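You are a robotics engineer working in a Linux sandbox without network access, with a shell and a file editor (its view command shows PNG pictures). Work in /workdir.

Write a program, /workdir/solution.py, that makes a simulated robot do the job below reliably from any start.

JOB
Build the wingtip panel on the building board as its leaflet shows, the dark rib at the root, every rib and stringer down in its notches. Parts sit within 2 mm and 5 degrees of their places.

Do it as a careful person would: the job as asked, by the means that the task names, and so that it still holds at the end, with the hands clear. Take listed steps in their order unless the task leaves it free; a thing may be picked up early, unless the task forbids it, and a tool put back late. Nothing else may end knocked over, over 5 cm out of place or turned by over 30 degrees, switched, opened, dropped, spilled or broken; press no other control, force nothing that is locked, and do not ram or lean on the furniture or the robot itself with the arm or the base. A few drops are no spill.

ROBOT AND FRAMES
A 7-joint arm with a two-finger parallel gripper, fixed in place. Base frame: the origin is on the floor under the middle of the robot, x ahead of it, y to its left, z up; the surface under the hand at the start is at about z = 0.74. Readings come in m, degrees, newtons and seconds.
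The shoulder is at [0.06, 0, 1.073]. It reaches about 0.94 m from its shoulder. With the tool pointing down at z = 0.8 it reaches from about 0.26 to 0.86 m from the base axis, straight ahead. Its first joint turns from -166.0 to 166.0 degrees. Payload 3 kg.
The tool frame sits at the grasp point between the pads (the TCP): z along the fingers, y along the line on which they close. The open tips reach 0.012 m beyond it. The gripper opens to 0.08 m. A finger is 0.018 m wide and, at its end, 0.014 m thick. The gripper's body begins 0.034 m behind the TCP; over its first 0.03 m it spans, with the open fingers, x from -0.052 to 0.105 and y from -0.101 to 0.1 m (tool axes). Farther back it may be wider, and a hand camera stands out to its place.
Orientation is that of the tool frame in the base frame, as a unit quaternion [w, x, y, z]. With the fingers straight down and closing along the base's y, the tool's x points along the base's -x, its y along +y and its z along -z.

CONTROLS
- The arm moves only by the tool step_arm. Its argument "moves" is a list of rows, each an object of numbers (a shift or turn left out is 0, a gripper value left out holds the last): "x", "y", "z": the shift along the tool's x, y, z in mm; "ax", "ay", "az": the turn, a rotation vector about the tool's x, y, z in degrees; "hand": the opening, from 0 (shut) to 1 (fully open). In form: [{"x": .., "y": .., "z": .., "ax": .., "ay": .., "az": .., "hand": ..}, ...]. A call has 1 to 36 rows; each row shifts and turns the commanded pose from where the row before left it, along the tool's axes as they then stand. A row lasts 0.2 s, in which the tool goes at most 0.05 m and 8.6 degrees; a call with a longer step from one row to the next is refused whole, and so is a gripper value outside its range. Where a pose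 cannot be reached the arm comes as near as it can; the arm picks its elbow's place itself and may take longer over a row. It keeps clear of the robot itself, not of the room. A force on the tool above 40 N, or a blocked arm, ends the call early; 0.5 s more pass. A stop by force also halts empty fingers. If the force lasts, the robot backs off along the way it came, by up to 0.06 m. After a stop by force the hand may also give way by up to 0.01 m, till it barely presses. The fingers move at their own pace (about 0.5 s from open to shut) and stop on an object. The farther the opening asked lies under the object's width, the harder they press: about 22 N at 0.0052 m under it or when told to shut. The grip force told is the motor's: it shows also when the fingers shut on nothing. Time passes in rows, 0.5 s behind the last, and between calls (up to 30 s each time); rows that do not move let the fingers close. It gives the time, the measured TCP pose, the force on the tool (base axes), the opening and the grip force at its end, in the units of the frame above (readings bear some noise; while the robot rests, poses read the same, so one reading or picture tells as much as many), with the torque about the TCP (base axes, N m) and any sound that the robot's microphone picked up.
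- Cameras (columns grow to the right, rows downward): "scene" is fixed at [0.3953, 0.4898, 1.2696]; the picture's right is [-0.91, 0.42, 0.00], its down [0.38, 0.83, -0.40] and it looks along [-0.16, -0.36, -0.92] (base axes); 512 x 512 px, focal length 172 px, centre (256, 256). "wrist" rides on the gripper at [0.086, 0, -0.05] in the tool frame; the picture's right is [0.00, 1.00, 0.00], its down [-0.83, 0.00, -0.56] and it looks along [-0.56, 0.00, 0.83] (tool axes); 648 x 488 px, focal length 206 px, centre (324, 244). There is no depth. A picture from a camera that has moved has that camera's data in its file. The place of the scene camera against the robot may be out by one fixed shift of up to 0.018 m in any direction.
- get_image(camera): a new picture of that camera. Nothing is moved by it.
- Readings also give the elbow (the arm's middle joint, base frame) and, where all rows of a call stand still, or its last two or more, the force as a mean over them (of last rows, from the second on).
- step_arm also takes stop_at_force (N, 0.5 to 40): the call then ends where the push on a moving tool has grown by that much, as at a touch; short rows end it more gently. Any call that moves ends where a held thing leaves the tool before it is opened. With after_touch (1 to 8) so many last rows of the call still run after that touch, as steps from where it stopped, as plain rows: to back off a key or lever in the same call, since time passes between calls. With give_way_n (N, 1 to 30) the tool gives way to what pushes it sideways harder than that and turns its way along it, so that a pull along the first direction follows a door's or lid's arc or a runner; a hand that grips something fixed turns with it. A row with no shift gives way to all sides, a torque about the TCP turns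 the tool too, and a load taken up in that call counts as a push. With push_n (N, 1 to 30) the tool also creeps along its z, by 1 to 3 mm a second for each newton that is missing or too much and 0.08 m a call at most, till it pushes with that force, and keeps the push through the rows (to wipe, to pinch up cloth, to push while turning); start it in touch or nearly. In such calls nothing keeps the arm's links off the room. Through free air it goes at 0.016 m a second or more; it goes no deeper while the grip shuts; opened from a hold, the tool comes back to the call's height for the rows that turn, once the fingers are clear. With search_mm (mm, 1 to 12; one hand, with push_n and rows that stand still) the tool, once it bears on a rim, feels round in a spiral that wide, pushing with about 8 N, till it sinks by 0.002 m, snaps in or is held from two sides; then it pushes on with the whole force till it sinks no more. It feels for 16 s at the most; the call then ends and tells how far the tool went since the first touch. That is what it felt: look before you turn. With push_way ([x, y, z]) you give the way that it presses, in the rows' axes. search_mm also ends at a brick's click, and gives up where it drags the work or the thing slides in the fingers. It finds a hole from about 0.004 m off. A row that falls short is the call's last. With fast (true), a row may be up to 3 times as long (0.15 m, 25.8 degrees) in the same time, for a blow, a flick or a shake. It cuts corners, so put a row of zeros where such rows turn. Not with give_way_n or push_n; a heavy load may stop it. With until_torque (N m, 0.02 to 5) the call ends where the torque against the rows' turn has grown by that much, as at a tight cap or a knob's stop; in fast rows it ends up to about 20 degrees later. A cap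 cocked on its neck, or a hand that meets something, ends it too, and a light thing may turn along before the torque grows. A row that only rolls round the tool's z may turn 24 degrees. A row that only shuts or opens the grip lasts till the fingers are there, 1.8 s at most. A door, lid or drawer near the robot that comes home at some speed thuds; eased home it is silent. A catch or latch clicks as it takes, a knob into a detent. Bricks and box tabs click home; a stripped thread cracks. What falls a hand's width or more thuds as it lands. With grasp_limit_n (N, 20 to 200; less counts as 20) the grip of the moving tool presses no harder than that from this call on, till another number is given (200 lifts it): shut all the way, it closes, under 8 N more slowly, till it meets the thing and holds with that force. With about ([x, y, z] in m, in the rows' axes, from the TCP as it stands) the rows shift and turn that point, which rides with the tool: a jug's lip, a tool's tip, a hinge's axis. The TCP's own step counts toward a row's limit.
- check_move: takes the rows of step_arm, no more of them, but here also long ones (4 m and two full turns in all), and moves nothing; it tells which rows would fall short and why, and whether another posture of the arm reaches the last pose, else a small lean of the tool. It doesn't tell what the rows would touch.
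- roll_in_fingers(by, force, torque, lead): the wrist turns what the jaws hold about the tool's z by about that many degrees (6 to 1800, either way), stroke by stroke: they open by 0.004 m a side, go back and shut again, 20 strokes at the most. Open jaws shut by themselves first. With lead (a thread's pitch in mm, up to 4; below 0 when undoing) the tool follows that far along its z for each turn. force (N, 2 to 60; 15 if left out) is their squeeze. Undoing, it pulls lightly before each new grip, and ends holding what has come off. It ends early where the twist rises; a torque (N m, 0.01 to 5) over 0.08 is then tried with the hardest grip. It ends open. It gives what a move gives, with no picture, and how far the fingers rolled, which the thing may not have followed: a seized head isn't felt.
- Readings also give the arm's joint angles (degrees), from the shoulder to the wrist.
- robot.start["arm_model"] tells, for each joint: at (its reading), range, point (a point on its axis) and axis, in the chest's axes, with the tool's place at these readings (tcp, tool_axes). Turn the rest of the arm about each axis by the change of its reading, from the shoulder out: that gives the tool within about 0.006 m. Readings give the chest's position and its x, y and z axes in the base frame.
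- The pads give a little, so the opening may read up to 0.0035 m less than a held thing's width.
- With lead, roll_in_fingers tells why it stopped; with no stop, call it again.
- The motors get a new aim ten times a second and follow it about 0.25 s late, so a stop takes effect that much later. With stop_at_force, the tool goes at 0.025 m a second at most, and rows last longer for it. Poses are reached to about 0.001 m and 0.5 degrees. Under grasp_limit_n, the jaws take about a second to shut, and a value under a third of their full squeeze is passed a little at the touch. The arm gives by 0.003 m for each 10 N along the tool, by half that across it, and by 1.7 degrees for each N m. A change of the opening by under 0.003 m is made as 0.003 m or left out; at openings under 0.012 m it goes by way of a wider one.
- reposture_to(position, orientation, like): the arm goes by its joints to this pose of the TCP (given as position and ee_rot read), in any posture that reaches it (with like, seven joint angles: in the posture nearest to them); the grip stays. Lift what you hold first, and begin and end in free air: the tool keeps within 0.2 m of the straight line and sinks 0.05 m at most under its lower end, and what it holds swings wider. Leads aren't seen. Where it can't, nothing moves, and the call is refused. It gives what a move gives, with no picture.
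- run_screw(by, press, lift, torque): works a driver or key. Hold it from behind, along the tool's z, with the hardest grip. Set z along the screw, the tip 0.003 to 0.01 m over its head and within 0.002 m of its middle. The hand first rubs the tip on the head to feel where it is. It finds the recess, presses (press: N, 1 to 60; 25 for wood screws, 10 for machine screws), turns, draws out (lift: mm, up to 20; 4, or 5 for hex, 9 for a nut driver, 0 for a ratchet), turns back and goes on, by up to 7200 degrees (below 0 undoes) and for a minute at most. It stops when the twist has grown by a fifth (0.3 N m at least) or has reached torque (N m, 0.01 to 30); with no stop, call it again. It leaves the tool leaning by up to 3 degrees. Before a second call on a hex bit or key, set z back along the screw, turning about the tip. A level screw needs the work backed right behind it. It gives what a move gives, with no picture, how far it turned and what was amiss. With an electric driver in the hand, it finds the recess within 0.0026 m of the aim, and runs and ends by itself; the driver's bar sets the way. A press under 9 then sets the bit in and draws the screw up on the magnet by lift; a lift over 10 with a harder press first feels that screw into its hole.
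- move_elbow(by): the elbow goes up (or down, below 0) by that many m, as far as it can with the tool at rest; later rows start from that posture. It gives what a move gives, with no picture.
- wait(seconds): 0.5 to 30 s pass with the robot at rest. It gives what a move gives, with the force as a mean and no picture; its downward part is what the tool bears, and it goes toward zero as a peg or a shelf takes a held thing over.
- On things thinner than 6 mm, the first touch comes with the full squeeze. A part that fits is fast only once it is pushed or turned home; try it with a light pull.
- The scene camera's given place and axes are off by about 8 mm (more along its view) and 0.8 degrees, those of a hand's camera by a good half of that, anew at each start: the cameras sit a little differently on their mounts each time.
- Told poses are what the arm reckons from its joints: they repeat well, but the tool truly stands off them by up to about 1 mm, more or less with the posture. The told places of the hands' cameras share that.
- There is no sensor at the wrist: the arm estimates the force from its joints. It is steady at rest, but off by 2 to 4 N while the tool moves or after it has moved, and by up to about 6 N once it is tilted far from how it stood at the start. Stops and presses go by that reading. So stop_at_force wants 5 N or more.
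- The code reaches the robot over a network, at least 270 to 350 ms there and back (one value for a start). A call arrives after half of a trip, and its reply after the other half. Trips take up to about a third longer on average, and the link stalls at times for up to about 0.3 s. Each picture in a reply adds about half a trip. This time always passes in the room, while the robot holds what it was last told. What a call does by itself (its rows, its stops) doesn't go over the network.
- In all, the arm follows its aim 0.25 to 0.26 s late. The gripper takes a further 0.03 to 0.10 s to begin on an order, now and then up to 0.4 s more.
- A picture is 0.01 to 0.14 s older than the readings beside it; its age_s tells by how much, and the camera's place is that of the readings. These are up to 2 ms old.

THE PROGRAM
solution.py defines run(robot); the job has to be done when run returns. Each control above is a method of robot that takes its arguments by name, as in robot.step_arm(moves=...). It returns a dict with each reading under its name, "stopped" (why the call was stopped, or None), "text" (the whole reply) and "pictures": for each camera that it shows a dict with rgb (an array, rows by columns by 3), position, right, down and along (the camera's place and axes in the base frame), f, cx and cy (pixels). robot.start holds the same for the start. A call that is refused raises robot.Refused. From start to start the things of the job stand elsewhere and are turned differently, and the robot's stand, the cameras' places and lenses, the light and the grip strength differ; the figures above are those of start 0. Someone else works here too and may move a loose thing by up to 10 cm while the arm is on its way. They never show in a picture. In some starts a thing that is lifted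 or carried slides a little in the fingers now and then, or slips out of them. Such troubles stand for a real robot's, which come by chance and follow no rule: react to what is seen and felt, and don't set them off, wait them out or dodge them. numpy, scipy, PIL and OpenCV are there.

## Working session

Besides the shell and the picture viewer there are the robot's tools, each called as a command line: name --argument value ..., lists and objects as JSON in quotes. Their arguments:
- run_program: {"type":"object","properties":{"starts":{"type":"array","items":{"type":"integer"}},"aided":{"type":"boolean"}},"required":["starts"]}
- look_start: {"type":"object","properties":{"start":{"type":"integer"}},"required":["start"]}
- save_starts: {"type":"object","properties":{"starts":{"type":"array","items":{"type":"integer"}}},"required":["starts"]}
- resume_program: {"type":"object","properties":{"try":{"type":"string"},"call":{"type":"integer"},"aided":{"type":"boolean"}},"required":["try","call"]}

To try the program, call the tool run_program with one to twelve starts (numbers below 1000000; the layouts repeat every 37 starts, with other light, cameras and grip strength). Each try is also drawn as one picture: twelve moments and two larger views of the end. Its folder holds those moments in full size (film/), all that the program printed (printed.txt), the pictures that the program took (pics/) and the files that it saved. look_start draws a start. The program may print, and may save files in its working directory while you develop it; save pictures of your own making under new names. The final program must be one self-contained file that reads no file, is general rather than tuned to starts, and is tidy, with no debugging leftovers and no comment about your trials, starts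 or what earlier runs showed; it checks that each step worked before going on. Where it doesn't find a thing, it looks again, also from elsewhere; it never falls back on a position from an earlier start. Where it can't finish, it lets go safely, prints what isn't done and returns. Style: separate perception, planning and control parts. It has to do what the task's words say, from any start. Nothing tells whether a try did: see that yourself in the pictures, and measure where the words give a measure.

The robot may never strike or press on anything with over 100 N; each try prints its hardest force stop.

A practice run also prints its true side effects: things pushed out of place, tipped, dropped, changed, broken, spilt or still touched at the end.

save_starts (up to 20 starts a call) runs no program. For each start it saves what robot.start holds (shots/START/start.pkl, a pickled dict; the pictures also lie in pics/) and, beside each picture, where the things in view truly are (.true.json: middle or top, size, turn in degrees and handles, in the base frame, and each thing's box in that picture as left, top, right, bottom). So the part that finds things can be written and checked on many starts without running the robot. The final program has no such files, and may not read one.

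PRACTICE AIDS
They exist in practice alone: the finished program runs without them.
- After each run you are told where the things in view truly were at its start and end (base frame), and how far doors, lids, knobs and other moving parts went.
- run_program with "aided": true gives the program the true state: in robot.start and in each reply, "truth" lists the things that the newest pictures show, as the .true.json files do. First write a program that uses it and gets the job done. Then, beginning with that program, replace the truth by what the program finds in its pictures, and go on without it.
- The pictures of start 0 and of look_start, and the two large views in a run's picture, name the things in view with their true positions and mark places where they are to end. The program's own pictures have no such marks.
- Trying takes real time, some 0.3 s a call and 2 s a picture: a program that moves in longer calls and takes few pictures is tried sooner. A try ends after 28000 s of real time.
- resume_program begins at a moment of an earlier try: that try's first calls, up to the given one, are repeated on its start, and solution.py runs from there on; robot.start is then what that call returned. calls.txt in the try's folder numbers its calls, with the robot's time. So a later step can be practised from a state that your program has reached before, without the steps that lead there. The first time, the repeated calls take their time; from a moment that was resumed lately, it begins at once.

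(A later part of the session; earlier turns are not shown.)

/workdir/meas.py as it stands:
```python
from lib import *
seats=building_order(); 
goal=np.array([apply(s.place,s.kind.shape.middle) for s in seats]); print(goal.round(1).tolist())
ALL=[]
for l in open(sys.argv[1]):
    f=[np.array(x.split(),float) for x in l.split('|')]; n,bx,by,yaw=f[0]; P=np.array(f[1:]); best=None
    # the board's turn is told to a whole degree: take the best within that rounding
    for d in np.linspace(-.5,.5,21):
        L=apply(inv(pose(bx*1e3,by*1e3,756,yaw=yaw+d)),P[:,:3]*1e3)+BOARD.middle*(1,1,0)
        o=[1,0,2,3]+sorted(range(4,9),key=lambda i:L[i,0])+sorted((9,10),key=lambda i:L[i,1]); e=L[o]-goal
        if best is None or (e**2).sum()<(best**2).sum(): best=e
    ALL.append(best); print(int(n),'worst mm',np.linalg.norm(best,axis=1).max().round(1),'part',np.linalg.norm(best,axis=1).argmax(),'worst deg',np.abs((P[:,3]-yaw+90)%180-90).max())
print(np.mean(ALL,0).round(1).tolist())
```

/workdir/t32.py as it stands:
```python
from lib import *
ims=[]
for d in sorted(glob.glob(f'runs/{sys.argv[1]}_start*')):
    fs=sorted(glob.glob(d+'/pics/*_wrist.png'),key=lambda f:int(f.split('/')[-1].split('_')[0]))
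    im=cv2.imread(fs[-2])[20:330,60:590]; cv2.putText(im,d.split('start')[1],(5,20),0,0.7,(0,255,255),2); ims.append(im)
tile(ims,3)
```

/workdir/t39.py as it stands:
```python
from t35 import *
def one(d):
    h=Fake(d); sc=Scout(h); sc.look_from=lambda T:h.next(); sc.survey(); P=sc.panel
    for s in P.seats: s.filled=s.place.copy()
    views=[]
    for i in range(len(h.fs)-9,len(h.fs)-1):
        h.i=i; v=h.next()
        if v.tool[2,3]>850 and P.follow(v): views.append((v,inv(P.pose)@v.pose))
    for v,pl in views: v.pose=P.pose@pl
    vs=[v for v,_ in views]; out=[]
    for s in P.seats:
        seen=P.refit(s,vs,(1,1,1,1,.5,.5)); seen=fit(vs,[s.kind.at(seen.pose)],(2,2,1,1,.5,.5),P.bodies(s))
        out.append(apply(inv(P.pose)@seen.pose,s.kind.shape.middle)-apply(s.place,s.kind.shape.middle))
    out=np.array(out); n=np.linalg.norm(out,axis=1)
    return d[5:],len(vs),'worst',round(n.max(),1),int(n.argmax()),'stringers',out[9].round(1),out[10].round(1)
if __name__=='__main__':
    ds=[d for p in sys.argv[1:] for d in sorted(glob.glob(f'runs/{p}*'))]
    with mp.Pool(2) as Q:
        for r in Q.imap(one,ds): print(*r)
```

run_program --starts '[162,160,132,133,134,135,136,137,138,139,140,145]'

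```text
start 162: the program ran to its end; ended at 501 s after 329 calls; force stops 0; side effects: none; picture: runs/053_start162/film.png
truly, at the start (base frame, m): building board middle [0.471, 0.413, 0.752], turned -136.0 degrees; leading edge strip middle [0.594, 0.307, 0.763], turned 48.0 degrees; trailing edge strip middle [0.628, 0.277, 0.759], turned 48.0 degrees; slotted spar middle [0.708, 0.205, 0.765], turned 48.0 degrees; dark root rib middle [0.207, 0.656, 0.763], turned -57.0 degrees; wing rib middle [0.17, 0.713, 0.763], turned -57.0 degrees; wing rib middle [0.151, 0.742, 0.763], turned -57.0 degrees; wing rib middle [0.189, 0.685, 0.763], turned -57.0 degrees; wing rib middle [0.226, 0.628, 0.763], turned -57.0 degrees; wing rib middle [0.244, 0.599, 0.763], turned -57.0 degrees; square stringer middle [0.657, 0.25, 0.757], turned 48.0 degrees; square stringer middle [0.682, 0.228, 0.757], turned 48.0 degrees; strip rest middle [0.65, 0.257, 0.751], turned 48.0 degrees
truly, at the end (base frame, m): building board middle [0.471, 0.413, 0.752], turned -136.0 degrees; leading edge strip middle [0.522, 0.359, 0.765], turned -136.0 degrees; trailing edge strip middle [0.42, 0.467, 0.761], turned -136.0 degrees; slotted spar middle [0.485, 0.398, 0.767], turned 44.0 degrees; dark root rib middle [0.573, 0.509, 0.771], turned -137.0 degrees; wing rib middle [0.492, 0.431, 0.771], turned -136.0 degrees; wing rib middle [0.411, 0.354, 0.771], turned -137.0 degrees; wing rib middle [0.37, 0.316, 0.771], turned -136.0 degrees; wing rib middle [0.451, 0.393, 0.771], turned -136.0 degrees; wing rib middle [0.533, 0.47, 0.771], turned -137.0 degrees; square stringer middle [0.457, 0.428, 0.775], turned 44.0 degrees; square stringer middle [0.502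, 0.381, 0.781], turned 44.0 degrees; strip rest middle [0.65, 0.257, 0.751], turned 48.0 degrees; leaflet middle [0.646, 0.665, 0.873], turned -45.0 degrees; rib holder middle [0.198, 0.67, 0.747], turned -57.0 degrees
the panel is built

start 160: the program ran to its end; ended at 597 s after 360 calls; force stops 0; side effects: none; picture: runs/053_start160/film.png
truly, at the start (base frame, m): building board middle [0.388, 0.439, 0.752], turned 142.0 degrees; leading edge strip middle [0.627, 0.285, 0.763], turned 53.0 degrees; trailing edge strip middle [0.663, 0.258, 0.759], turned 53.0 degrees; slotted spar middle [0.749, 0.193, 0.765], turned 53.0 degrees; dark root rib middle [0.253, 0.744, 0.763], turned -41.0 degrees; wing rib middle [0.202, 0.789, 0.763], turned -41.0 degrees; wing rib middle [0.177, 0.812, 0.763], turned -41.0 degrees; wing rib middle [0.228, 0.767, 0.763], turned -41.0 degrees; wing rib middle [0.279, 0.722, 0.763], turned -41.0 degrees; wing rib middle [0.304, 0.699, 0.763], turned -41.0 degrees; square stringer middle [0.695, 0.234, 0.757], turned 53.0 degrees; square stringer middle [0.722, 0.214, 0.757], turned 53.0 degrees; leaflet middle [0.596, 0.639, 0.873], turned -45.0 degrees; strip rest middle [0.687, 0.24, 0.751], turned 53.0 degrees
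truly, at the end (base frame, m): building board middle [0.388, 0.439, 0.752], turned 142.0 degrees; leading edge strip middle [0.342, 0.381, 0.765], turned 142.0 degrees; trailing edge strip middle [0.434, 0.497, 0.761], turned 142.0 degrees; slotted spar middle [0.376, 0.423, 0.767], turned 142.0 degrees; dark root rib middle [0.498, 0.352, 0.771], turned 142.0 degrees; wing rib middle [0.322, 0.49, 0.771], turned 142.0 degrees; wing rib middle [0.454, 0.387, 0.771], turned 142.0 degrees; wing rib middle [0.278, 0.525, 0.771], turned 142.0 degrees; wing rib middle [0.366, 0.456, 0.771], turned 142.0 degrees; wing rib middle [0.41, 0.421, 0.771], turned 142.0 degrees; square stringer middle [0.361, 0.404, 0.781], turned 142.0 degrees; square stringer middle [0.401, 0.455, 0.775], turned 142.0 degrees; rib holder middle [0.24, 0.756, 0.747], turned -42.0 degrees; leaflet middle [0.596, 0.639, 0.873], turned -45.0 degrees
the panel is built

start 132: the program ran to its end; ended at 510 s after 321 calls; force stops 0; side effects: none; picture: runs/053_start132/film.png
truly, at the start (base frame, m): building board middle [0.354, 0.482, 0.752], turned -44.0 degrees; leading edge strip middle [0.483, 0.271, 0.763], turned 51.0 degrees; trailing edge strip middle [0.518, 0.243, 0.759], turned 51.0 degrees; slotted spar middle [0.602, 0.175, 0.765], turned 51.0 degrees; dark root rib middle [0.109, 0.709, 0.763], turned -70.0 degrees; wing rib middle [0.086, 0.772, 0.763], turned -70.0 degrees; wing rib middle [0.074, 0.804, 0.763], turned -70.0 degrees; wing rib middle [0.098, 0.741, 0.763], turned -70.0 degrees; wing rib middle [0.121, 0.677, 0.763], turned -70.0 degrees; wing rib middle [0.132, 0.645, 0.763], turned -70.0 degrees; square stringer middle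 [0.549, 0.218, 0.757], turned 51.0 degrees; square stringer middle [0.575, 0.197, 0.757], turned 51.0 degrees
truly, at the end (base frame, m): building board middle [0.354, 0.482, 0.752], turned -44.0 degrees; leading edge strip middle [0.405, 0.536, 0.765], turned -44.0 degrees; trailing edge strip middle [0.303, 0.428, 0.761], turned -44.0 degrees; slotted spar middle [0.368, 0.497, 0.767], turned 136.0 degrees; dark root rib middle [0.253, 0.579, 0.771], turned -44.0 degrees; wing rib middle [0.375, 0.463, 0.771], turned -44.0 degrees; wing rib middle [0.456, 0.386, 0.771], turned -44.0 degrees; wing rib middle [0.294, 0.541, 0.771], turned -44.0 degrees; wing rib middle [0.415, 0.425, 0.771], turned -44.0 degrees; wing rib middle [0.334, 0.502, 0.771], turned -44.0 degrees; square stringer middle [0.385, 0.515, 0.781], turned 136.0 degrees; square stringer middle [0.34, 0.468, 0.775], turned 136.0 degrees; strip rest middle [0.541, 0.224, 0.751], turned 51.0 degrees; leaflet middle [0.5, 0.657, 0.873], turned -45.0 degrees
the panel is built

start 133: the program ran to its end; ended at 526 s after 347 calls; force stops 0; side effects: none; picture: runs/053_start133/film.png
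truly, at the start (base frame, m): building board middle [0.699, 0.09, 0.752], turned -93.0 degrees; leading edge strip middle [0.722, -0.159, 0.763], turned 0.0 degrees; trailing edge strip middle [0.722, -0.204, 0.759], turned 0.0 degrees; slotted spar middle [0.725, -0.362, 0.751], turned 179.0 degrees; dark root rib middle [0.691, 0.39, 0.763], turned -82.0 degrees; wing rib middle [0.681, 0.458, 0.763], turned -82.0 degrees; wing rib middle [0.676, 0.491, 0.763], turned -82.0 degrees; wing rib middle [0.686, 0.424, 0.763], turned -82.0 degrees; wing rib middle [0.696, 0.357, 0.763], turned -82.0 degrees; wing rib middle [0.701, 0.323, 0.763], turned -82.0 degrees; square stringer middle [0.722, -0.244, 0.757], turned 0.0 degrees; square stringer middle [0.723, -0.277, 0.757], turned 0.0 degrees; rib holder middle [0.689, 0.407, 0.747], turned -82.0 degrees
truly, at the end (base frame, m): building board middle [0.699, 0.09, 0.752], turned -93.0 degrees; leading edge strip middle [0.773, 0.086, 0.765], turned -93.0 degrees; trailing edge strip middle [0.625, 0.093, 0.761], turned -93.0 degrees; slotted spar middle [0.719, 0.089, 0.767], turned -93.0 degrees; dark root rib middle [0.707, 0.23, 0.771], turned -93.0 degrees; wing rib middle [0.699, 0.062, 0.771], turned -93.0 degrees; wing rib middle [0.702, 0.118, 0.771], turned -93.0 degrees; wing rib middle [0.694, -0.05, 0.771], turned -93.0 degrees; wing rib middle [0.697, 0.005, 0.771], turned -93.0 degrees; wing rib middle [0.705, 0.173, 0.771], turned -93.0 degrees; square stringer middle [0.68, 0.091, 0.775], turned 87.0 degrees; square stringer middle [0.745, 0.087, 0.781], turned 87.0 degrees; strip rest middle [0.722, -0.234, 0.751], turned 0.0 degrees; leaflet middle [0.961, 0.113, 0.873], turned -89.0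 degrees
the panel is built

start 134: the program ran to its end; ended at 501 s after 331 calls; force stops 0; side effects: none; picture: runs/053_start134/film.png
truly, at the start (base frame, m): building board middle [0.405, 0.428, 0.752], turned -46.0 degrees; leading edge strip middle [0.534, 0.244, 0.763], turned 45.0 degrees; trailing edge strip middle [0.566, 0.212, 0.759], turned 45.0 degrees; slotted spar middle [0.73, 0.123, 0.751], turned 58.0 degrees; dark root rib middle [0.187, 0.652, 0.763], turned -24.0 degrees; wing rib middle [0.125, 0.68, 0.763], turned -24.0 degrees; wing rib middle [0.094, 0.694, 0.763], turned -24.0 degrees; wing rib middle [0.156, 0.666, 0.763], turned -24.0 degrees; wing rib middle [0.218, 0.638, 0.763], turned -24.0 degrees; wing rib middle [0.249, 0.624, 0.763], turned -24.0 degrees; square stringer middle [0.594, 0.184, 0.757], turned 45.0 degrees; square stringer middle [0.617, 0.161, 0.757], turned 45.0 degrees; rib holder middle [0.171, 0.659, 0.747], turned -24.0 degrees
truly, at the end (base frame, m): building board middle [0.405, 0.428, 0.752], turned -46.0 degrees; leading edge strip middle [0.458, 0.48, 0.765], turned -46.0 degrees; trailing edge strip middle [0.352, 0.376, 0.761], turned -46.0 degrees; slotted spar middle [0.42, 0.442, 0.767], turned 134.0 degrees; dark root rib middle [0.308, 0.529, 0.771], turned -46.0 degrees; wing rib middle [0.426, 0.409, 0.771], turned -46.0 degrees; wing rib middle [0.387, 0.449, 0.771], turned -46.0 degrees; wing rib middle [0.504, 0.329, 0.771], turned -46.0 degrees; wing rib middle [0.347, 0.489, 0.771], turned -46.0 degrees; wing rib middle [0.465, 0.369, 0.771], turned -46.0 degrees; square stringer middle [0.391, 0.414, 0.775], turned 135.0 degrees; square stringer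 middle [0.437, 0.46, 0.781], turned 134.0 degrees; strip rest middle [0.587, 0.191, 0.751], turned 45.0 degrees; leaflet middle [0.567, 0.6, 0.873], turned -45.0 degrees
the panel is built

start 135: the program ran to its end; ended at 530 s after 324 calls; force stops 0; side effects: none; picture: runs/053_start135/film.png
truly, at the start (base frame, m): building board middle [0.319, 0.52, 0.752], turned -44.0 degrees; leading edge strip middle [0.539, 0.35, 0.763], turned 62.0 degrees; trailing edge strip middle [0.579, 0.328, 0.759], turned 62.0 degrees; slotted spar middle [0.674, 0.277, 0.765], turned 62.0 degrees; dark root rib middle [0.13, 0.771, 0.763], turned -28.0 degrees; wing rib middle [0.07, 0.802, 0.763], turned -28.0 degrees; wing rib middle [0.04, 0.818, 0.763], turned -28.0 degrees; wing rib middle [0.1, 0.787, 0.763], turned -28.0 degrees; wing rib middle [0.161, 0.755, 0.763], turned -28.0 degrees; wing rib middle [0.191, 0.739, 0.763], turned -28.0 degrees; square stringer middle [0.614, 0.309, 0.757], turned 62.0 degrees; square stringer middle [0.643, 0.294, 0.757], turned 62.0 degrees; rib holder middle [0.115, 0.779, 0.747], turned -28.0 degrees
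truly, at the end (base frame, m): building board middle [0.319, 0.52, 0.752], turned -44.0 degrees; leading edge strip middle [0.371, 0.573, 0.765], turned -44.0 degrees; trailing edge strip middle [0.267, 0.467, 0.761], turned -44.0 degrees; slotted spar middle [0.333, 0.534, 0.767], turned 136.0 degrees; dark root rib middle [0.219, 0.618, 0.771], turned -45.0 degrees; wing rib middle [0.419, 0.422, 0.771], turned -45.0 degrees; wing rib middle [0.339, 0.501, 0.771], turned -45.0 degrees; wing rib middle [0.299, 0.54, 0.771], turned -45.0 degrees; wing rib middle [0.379, 0.462, 0.771], turned -45.0 degrees; wing rib middle [0.259, 0.579, 0.771], turned -44.0 degrees; square stringer middle [0.304, 0.505, 0.775], turned 136.0 degrees; square stringer middle [0.35, 0.552, 0.781], turned 136.0 degrees; strip rest middle [0.605, 0.314, 0.751], turned 62.0 degrees; leaflet middle [0.483, 0.724, 0.873], turned -46.0 degrees
the panel is built

start 136: the program ran to its end; ended at 552 s after 329 calls; force stops 0; side effects: none; picture: runs/053_start136/film.png
truly, at the start (base frame, m): building board middle [0.788, 0.083, 0.752], turned -85.0 degrees; leading edge strip middle [0.753, -0.148, 0.763], turned 1.0 degrees; trailing edge strip middle [0.754, -0.193, 0.759], turned 1.0 degrees; slotted spar middle [0.755, -0.301, 0.765], turned 1.0 degrees; dark root rib middle [0.711, 0.416, 0.763], turned -77.0 degrees; wing rib middle [0.696, 0.482, 0.763], turned -77.0 degrees; wing rib middle [0.689, 0.515, 0.763], turned -77.0 degrees; wing rib middle [0.703, 0.449, 0.763], turned -77.0 degrees; wing rib middle [0.718, 0.383, 0.763], turned -77.0 degrees; wing rib middle [0.726, 0.349, 0.763], turned -77.0 degrees; square stringer middle [0.754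, -0.233, 0.757], turned 1.0 degrees; square stringer middle [0.755, -0.266, 0.757], turned 1.0 degrees
truly, at the end (base frame, m): building board middle [0.788, 0.083, 0.752], turned -85.0 degrees; leading edge strip middle [0.862, 0.089, 0.765], turned -85.0 degrees; trailing edge strip middle [0.714, 0.077, 0.761], turned -85.0 degrees; slotted spar middle [0.809, 0.085, 0.767], turned 95.0 degrees; dark root rib middle [0.779, 0.223, 0.771], turned -85.0 degrees; wing rib middle [0.788, 0.111, 0.771], turned -85.0 degrees; wing rib middle [0.792, 0.055, 0.771], turned -85.0 degrees; wing rib middle [0.801, -0.056, 0.771], turned -85.0 degrees; wing rib middle [0.797, 0.0, 0.771], turned -85.0 degrees; wing rib middle [0.783, 0.167, 0.771], turned -85.0 degrees; square stringer middle [0.769, 0.082, 0.775], turned 95.0 degrees; square stringer middle [0.834, 0.087, 0.781], turned 95.0 degrees; leaflet middle [1.023, 0.048, 0.873], turned -90.0 degrees; strip rest middle [0.754, -0.223, 0.751], turned 1.0 degrees
the panel is built

start 137: the program ran to its end; ended at 558 s after 339 calls; force stops 0; side effects: none; picture: runs/053_start137/film.png
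truly, at the start (base frame, m): building board middle [0.489, 0.524, 0.752], turned -36.0 degrees; leading edge strip middle [0.629, 0.309, 0.763], turned 48.0 degrees; trailing edge strip middle [0.662, 0.279, 0.759], turned 48.0 degrees; slotted spar middle [0.835, 0.2, 0.751], turned 51.0 degrees; dark root rib middle [0.267, 0.727, 0.763], turned -48.0 degrees; wing rib middle [0.221, 0.777, 0.763], turned -48.0 degrees; wing rib middle [0.198, 0.802, 0.763], turned -48.0 degrees; wing rib middle [0.244, 0.752, 0.763], turned -48.0 degrees; wing rib middle [0.29, 0.702, 0.763], turned -48.0 degrees; wing rib middle [0.313, 0.677, 0.763], turned -48.0 degrees; square stringer middle [0.692, 0.252, 0.757], turned 48.0 degrees; square stringer middle [0.717, 0.23, 0.757], turned 48.0 degrees
truly, at the end (base frame, m): building board middle [0.489, 0.524, 0.752], turned -36.0 degrees; leading edge strip middle [0.533, 0.584, 0.765], turned -36.0 degrees; trailing edge strip middle [0.446, 0.464, 0.761], turned -36.0 degrees; slotted spar middle [0.502, 0.54, 0.767], turned 144.0 degrees; dark root rib middle [0.377, 0.608, 0.771], turned -36.0 degrees; wing rib middle [0.468, 0.542, 0.771], turned -36.0 degrees; wing rib middle [0.423, 0.575, 0.771], turned -36.0 degrees; wing rib middle [0.559, 0.475, 0.771], turned -36.0 degrees; wing rib middle [0.604, 0.442, 0.771], turned -36.0 degrees; wing rib middle [0.513, 0.509, 0.771], turned -36.0 degrees; square stringer middle [0.479, 0.508, 0.775], turned 144.0 degrees; square stringer middle [0.516, 0.561, 0.781], turned 144.0 degrees; leaflet middle [0.659, 0.708, 0.873], turned -43.0 degrees; strip rest middle [0.685, 0.259, 0.751], turned 48.0 degrees
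the panel is built

start 138: the program ran to its end; ended at 543 s after 335 calls; force stops 0; side effects: none; picture: runs/053_start138/film.png
truly, at the start (base frame, m): building board middle [0.31, 0.494, 0.752], turned -53.0 degrees; leading edge strip middle [0.461, 0.294, 0.763], turned 46.0 degrees; trailing edge strip middle [0.494, 0.263, 0.759], turned 46.0 degrees; slotted spar middle [0.619, 0.137, 0.751], turned 44.0 degrees; dark root rib middle [0.076, 0.757, 0.763], turned -15.0 degrees; wing rib middle [0.01, 0.774, 0.763], turned -15.0 degrees; wing rib middle [-0.023, 0.782, 0.763], turned -15.0 degrees; wing rib middle [0.043, 0.765, 0.763], turned -15.0 degrees; wing rib middle [0.109, 0.748, 0.763], turned -15.0 degrees; wing rib middle [0.142, 0.739, 0.763], turned -15.0 degrees; square stringer middle [0.523, 0.235, 0.757], turned 46.0 degrees; square stringer middle [0.546, 0.212, 0.757], turned 46.0 degrees; strip rest middle [0.515, 0.242, 0.751], turned 46.0 degrees; leaflet middle [0.431, 0.731, 0.873], turned -46.0 degrees
truly, at the end (base frame, m): building board middle [0.31, 0.494, 0.752], turned -53.0 degrees; leading edge strip middle [0.369, 0.538, 0.765], turned -53.0 degrees; trailing edge strip middle [0.251, 0.449, 0.761], turned -53.0 degrees; slotted spar middle [0.326, 0.506, 0.767], turned 127.0 degrees; dark root rib middle [0.226, 0.605, 0.771], turned -53.0 degrees; wing rib middle [0.328, 0.472, 0.771], turned -53.0 degrees; wing rib middle [0.26, 0.561, 0.771], turned -53.0 degrees; wing rib middle [0.396, 0.383, 0.771], turned -53.0 degrees; wing rib middle [0.361, 0.427, 0.771], turned -53.0 degrees; wing rib middle [0.294, 0.517, 0.771], turned -53.0 degrees; square stringer middle [0.345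, 0.522, 0.781], turned 127.0 degrees; square stringer middle [0.293, 0.482, 0.775], turned 127.0 degrees; strip rest middle [0.515, 0.242, 0.751], turned 46.0 degrees; leaflet middle [0.431, 0.731, 0.873], turned -46.0 degrees
the panel is built

start 139: the program ran to its end; ended at 722 s after 435 calls; force stops 0; side effects: none; picture: runs/053_start139/film.png
truly, at the start (base frame, m): building board middle [0.399, 0.565, 0.752], turned -49.0 degrees; leading edge strip middle [0.534, 0.385, 0.763], turned 45.0 degrees; trailing edge strip middle [0.566, 0.354, 0.759], turned 45.0 degrees; slotted spar middle [0.69, 0.236, 0.751], turned -147.0 degrees; dark root rib middle [0.129, 0.771, 0.763], turned -28.0 degrees; wing rib middle [0.069, 0.802, 0.763], turned -28.0 degrees; wing rib middle [0.039, 0.818, 0.763], turned -28.0 degrees; wing rib middle [0.099, 0.787, 0.763], turned -28.0 degrees; wing rib middle [0.159, 0.755, 0.763], turned -28.0 degrees; wing rib middle [0.189, 0.739, 0.763], turned -28.0 degrees; square stringer middle [0.594, 0.325, 0.757], turned 45.0 degrees; square stringer middle [0.617, 0.302, 0.757], turned 45.0 degrees; rib holder middle [0.114, 0.779, 0.747], turned -28.0 degrees
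truly, at the end (base frame, m): building board middle [0.399, 0.565, 0.752], turned -49.0 degrees; leading edge strip middle [0.455, 0.614, 0.765], turned -49.0 degrees; trailing edge strip middle [0.343, 0.516, 0.761], turned -49.0 degrees; slotted spar middle [0.414, 0.578, 0.767], turned -49.0 degrees; dark root rib middle [0.308, 0.672, 0.771], turned -49.0 degrees; wing rib middle [0.418, 0.545, 0.771], turned -49.0 degrees; wing rib middle [0.455, 0.503, 0.771], turned -49.0 degrees; wing rib middle [0.382, 0.587, 0.771], turned -49.0 degrees; wing rib middle [0.492, 0.46, 0.771], turned -49.0 degrees; wing rib middle [0.345, 0.629, 0.771], turned -49.0 degrees; square stringer middle [0.433, 0.595, 0.781], turned 131.0 degrees; square stringer middle [0.384, 0.553, 0.775], turned 131.0 degrees; strip rest middle [0.587, 0.332, 0.751], turned 45.0 degrees; leaflet middle [0.554, 0.737, 0.873], turned -45.0 degrees
the rib has slipped out of the fingers
the panel is built

start 140: the program ran to its end; ended at 570 s after 362 calls; force stops 0; side effects: none; picture: runs/053_start140/film.png
truly, at the start (base frame, m): building board middle [0.381, 0.494, 0.752], turned -47.0 degrees; leading edge strip middle [0.545, 0.328, 0.763], turned 45.0 degrees; trailing edge strip middle [0.577, 0.297, 0.759], turned 45.0 degrees; slotted spar middle [0.692, 0.184, 0.751], turned 53.0 degrees; dark root rib middle [0.128, 0.715, 0.763], turned -68.0 degrees; wing rib middle [0.102, 0.778, 0.763], turned -68.0 degrees; wing rib middle [0.089, 0.81, 0.763], turned -68.0 degrees; wing rib middle [0.115, 0.747, 0.763], turned -68.0 degrees; wing rib middle [0.141, 0.684, 0.763], turned -68.0 degrees; wing rib middle [0.154, 0.652, 0.763], turned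 -68.0 degrees; square stringer middle [0.605, 0.269, 0.757], turned 45.0 degrees; square stringer middle [0.629, 0.245, 0.757], turned 45.0 degrees; strip rest middle [0.598, 0.276, 0.751], turned 45.0 degrees
truly, at the end (base frame, m): building board middle [0.381, 0.494, 0.752], turned -47.0 degrees; leading edge strip middle [0.434, 0.544, 0.765], turned -47.0 degrees; trailing edge strip middle [0.327, 0.442, 0.761], turned -47.0 degrees; slotted spar middle [0.395, 0.507, 0.767], turned 133.0 degrees; dark root rib middle [0.286, 0.596, 0.771], turned -47.0 degrees; wing rib middle [0.478, 0.393, 0.771], turned -46.0 degrees; wing rib middle [0.44, 0.434, 0.771], turned -46.0 degrees; wing rib middle [0.401, 0.474, 0.771], turned -47.0 degrees; wing rib middle [0.363, 0.515, 0.771], turned -46.0 degrees; wing rib middle [0.324, 0.555, 0.771], turned -47.0 degrees; square stringer middle [0.367, 0.48, 0.775], turned 133.0 degrees; square stringer middle [0.414, 0.525, 0.781], turned 133.0 degrees; strip rest middle [0.598, 0.276, 0.751], turned 45.0 degrees; leaflet middle [0.516, 0.686, 0.873], turned -46.0 degrees
the panel is built

start 145: the program ran to its end; ended at 540 s after 346 calls; force stops 0; side effects: none; picture: runs/053_start145/film.png
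truly, at the start (base frame, m): building board middle [0.364, 0.477, 0.752], turned -53.0 degrees; leading edge strip middle [0.557, 0.277, 0.763], turned 46.0 degrees; trailing edge strip middle [0.589, 0.246, 0.759], turned 46.0 degrees; slotted spar middle [0.666, 0.17, 0.765], turned 46.0 degrees; dark root rib middle [0.152, 0.732, 0.763], turned -12.0 degrees; wing rib middle [0.085, 0.746, 0.763], turned -12.0 degrees; wing rib middle [0.052, 0.753, 0.763], turned -12.0 degrees; wing rib middle [0.118, 0.739, 0.763], turned -12.0 degrees; wing rib middle [0.185, 0.725, 0.763], turned -12.0 degrees; wing rib middle [0.218, 0.719, 0.763], turned -12.0 degrees; square stringer middle [0.618, 0.218, 0.757], turned 46.0 degrees; square stringer middle [0.641, 0.195, 0.757], turned 46.0 degrees; leaflet middle [0.476, 0.74, 0.873], turned -44.0 degrees
truly, at the end (base frame, m): building board middle [0.364, 0.477, 0.752], turned -53.0 degrees; leading edge strip middle [0.423, 0.522, 0.765], turned -53.0 degrees; trailing edge strip middle [0.305, 0.433, 0.761], turned -53.0 degrees; slotted spar middle [0.38, 0.49, 0.767], turned 127.0 degrees; dark root rib middle [0.281, 0.591, 0.771], turned -53.0 degrees; wing rib middle [0.449, 0.367, 0.771], turned -53.0 degrees; wing rib middle [0.348, 0.501, 0.771], turned -53.0 degrees; wing rib middle [0.382, 0.456, 0.771], turned -53.0 degrees; wing rib middle [0.415, 0.411, 0.771], turned -53.0 degrees; wing rib middle [0.315, 0.546, 0.771], turned -53.0 degrees; square stringer middle [0.348, 0.466, 0.775], turned 127.0 degrees; square stringer middle [0.401, 0.505, 0.781], turned 127.0 degrees; strip rest middle [0.611, 0.225, 0.751], turned 46.0 degrees; leaflet middle [0.476, 0.74, 0.873], turned -44.0 degrees
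the panel is built
```

```bash
cd /workdir && cat > v/m53.txt <<'EOF'
162 .471 .413 -136|.522 .359 .765 -136|.42 .467 .761 -136|.485 .398 .767 44|.573 .509 .771 -137|.492 .431 .771 -136|.411 .354 .771 -137|.37 .316 .771 -136|.451 .393 .771 -136|.533 .47 .771 -137|.457 .428 .775 44|.502 .381 .781 44
160 .388 .439 142|.342 .381 .765 142|.434 .497 .761 142|.376 .423 .767 142|.498 .352 .771 142|.322 .49 .771 142|.454 .387 .771 142|.278 .525 .771 142|.366 .456 .771 142|.41 .421 .771 142|.361 .404 .781 142|.401 .455 .775 142
132 .354 .482 -44|.405 .536 .765 -44|.303 .428 .761 -44|.368 .497 .767 136|.253 .579 .771 -44|.375 .463 .771 -44|.456 .386 .771 -44|.294 .541 .771 -44|.415 .425 .771 -44|.334 .502 .771 -44|.385 .515 .781 136|.34 .468 .775 136
133 .699 .09 -93|.773 .086 .765 -93|.625 .093 .761 -93|.719 .089 .767 -93|.707 .23 .771 -93|.699 .062 .771 -93|.702 .118 .771 -93|.694 -.05 .771 -93|.697 .005 .771 -93|.705 .173 .771 -93|.68 .091 .775 87|.745 .087 .781 87
134 .405 .428 -46|.458 .48 .765 -46|.352 .376 .761 -46|.42 .442 .767 134|.308 .529 .771 -46|.426 .409 .771 -46|.387 .449 .771 -46|.504 .329 .771 -46|.347 .489 .771 -46|.465 .369 .771 -46|.391 .414 .775 135|.437 .46 .781 134
135 .319 .52 -44|.371 .573 .765 -44|.267 .467 .761 -44|.333 .534 .767 136|.219 .618 .771 -45|.419 .422 .771 -45|.339 .501 .771 -45|.299 .54 .771 -45|.379 .462 .771 -45|.259 .579 .771 -44|.304 .505 .775 136|.35 .552 .781 136
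136 .788 .083 -85|.862 .089 .765 -85|.714 .077 .761 -85|.809 .085 .767 95|.779 .223 .771 -85|.788 .111 .771 -85|.792 .055 .771 -85|.801 -.056 .771 -85|.797 0 .771 -85|.783 .167 .771 -85|.769 .082 .775 95|.834 .087 .781 95
137 .489 .524 -36|.533 .584 .765 -36|.446 .464 .761 -36|.502 .54 .767 144|.377 .608 .771 -36|.468 .542 .771 -36|.423 .575 .771 -36|.559 .475 .771 -36|.604 .442 .771 -36|.513 .509 .771 -36|.479 .508 .775 144|.516 .561 .781 144
138 .31 .494 -53|.369 .538 .765 -53|.251 .449 .761 -53|.326 .506 .767 127|.226 .605 .771 -53|.328 .472 .771 -53|.26 .561 .771 -53|.396 .383 .771 -53|.361 .427 .771 -53|.294 .517 .771 -53|.345 .522 .781 127|.293 .482 .775 127
139 .399 .565 -49|.455 .614 .765 -49|.343 .516 .761 -49|.414 .578 .767 -49|.308 .672 .771 -49|.418 .545 .771 -49|.455 .503 .771 -49|.382 .587 .771 -49|.492 .46 .771 -49|.345 .629 .771 -49|.433 .595 .781 131|.384 .553 .775 131
140 .381 .494 -47|.434 .544 .765 -47|.327 .442 .761 -47|.395 .507 .767 133|.286 .596 .771 -47|.478 .393 .771 -46|.44 .434 .771 -46|.401 .474 .771 -47|.363 .515 .771 -46|.324 .555 .771 -47|.367 .48 .775 133|.414 .525 .781 133
145 .364 .477 -53|.423 .522 .765 -53|.305 .433 .761 -53|.38 .49 .767 127|.281 .591 .771 -53|.449 .367 .771 -53|.348 .501 .771 -53|.382 .456 .771 -53|.415 .411 .771 -53|.315 .546 .771 -53|.348 .466 .775 127|.401 .505 .781 127
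EOF
python3 meas.py v/m53.txt | sed -n 2,13p | tr '\n' ';'; echo; OMP_NUM_THREADS=1 python3 t39.py 053; python3 t32.py 053; python3 -c "
import cv2; a=cv2.imread('v/a.png'); cv2.imwrite('v/b.png',cv2.resize(a,None,fx=.65,fy=.65,interpolation=cv2.INTER_AREA))"; cmp solution.py v/final_d.py && echo same
```

```text
162 worst mm 0.6 part 1 worst deg 1.0;160 worst mm 0.9 part 4 worst deg 0.0;132 worst mm 0.6 part 1 worst deg 0.0;133 worst mm 1.5 part 7 worst deg 0.0;134 worst mm 0.9 part 5 worst deg 1.0;135 worst mm 1.2 part 9 worst deg 1.0;136 worst mm 1.4 part 7 worst deg 0.0;137 worst mm 1.8 part 9 worst deg 0.0;138 worst mm 1.1 part 9 worst deg 0.0;139 worst mm 1.1 part 9 worst deg 0.0;140 worst mm 1.3 part 1 worst deg 1.0;145 worst mm 1.5 part 10 worst deg 0.0;
053_start132 5 worst 0.4 1 stringers [-0.4  0.   0. ] [-0.4 -0.  -0. ]
053_start133 5 worst 0.8 9 stringers [-0.5  0.5  0. ] [-0.2  0.7 -0.1]
053_start134 5 worst 0.5 3 stringers [-0.3  0.3  0.1] [-0.2  0.1  0.1]
053_start135 5 worst 0.6 0 stringers [-0.5 -0.1 -0. ] [-0.1 -0.2  0.1]
053_start136 5 worst 0.6 10 stringers [-0.1  0.2  0.1] [0.3 0.6 0.1]
053_start137 5 worst 0.6 10 stringers [ 0.1  0.4 -0.1] [-0.2  0.6 -0.1]
053_start138 5 worst 0.8 10 stringers [-0.4  0.  -0. ] [-0.8  0.3 -0. ]
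053_start139 5 worst 1.1 9 stringers [-0.9  0.6 -0. ] [-0.   0.4  0.1]
053_start140 5 worst 0.6 10 stringers [-0.1  0.4 -0.1] [-0.3  0.5  0.2]
053_start145 5 worst 0.5 10 stringers [-0.   0.3 -0.1] [0.2 0.5 0.1]
samemultiprocessing.pool.RemoteTraceback: 
"""
Traceback (most recent call last):
  File "/workdir/t39.py", line 3, in one
    h=Fake(d); sc=Scout(h); sc.look_from=lambda T:h.next(); sc.survey(); P=sc.panel
                                                            ~~~~~~~~~^^
  File "/workdir/v/_all.py", line 1597, in survey
    raise Setback("the building board is not to be seen")
lib.Setback: the building board is not to be seen
"""

The above exception was the direct cause of the following exception:

Traceback (most recent call last):
  File "/workdir/t39.py", line 19, in <module>
    for r in Q.imap(one,ds): print(*r)
             ~~~~~~^^^^^^^^
lib.Setback: the building board is not to be seen
```

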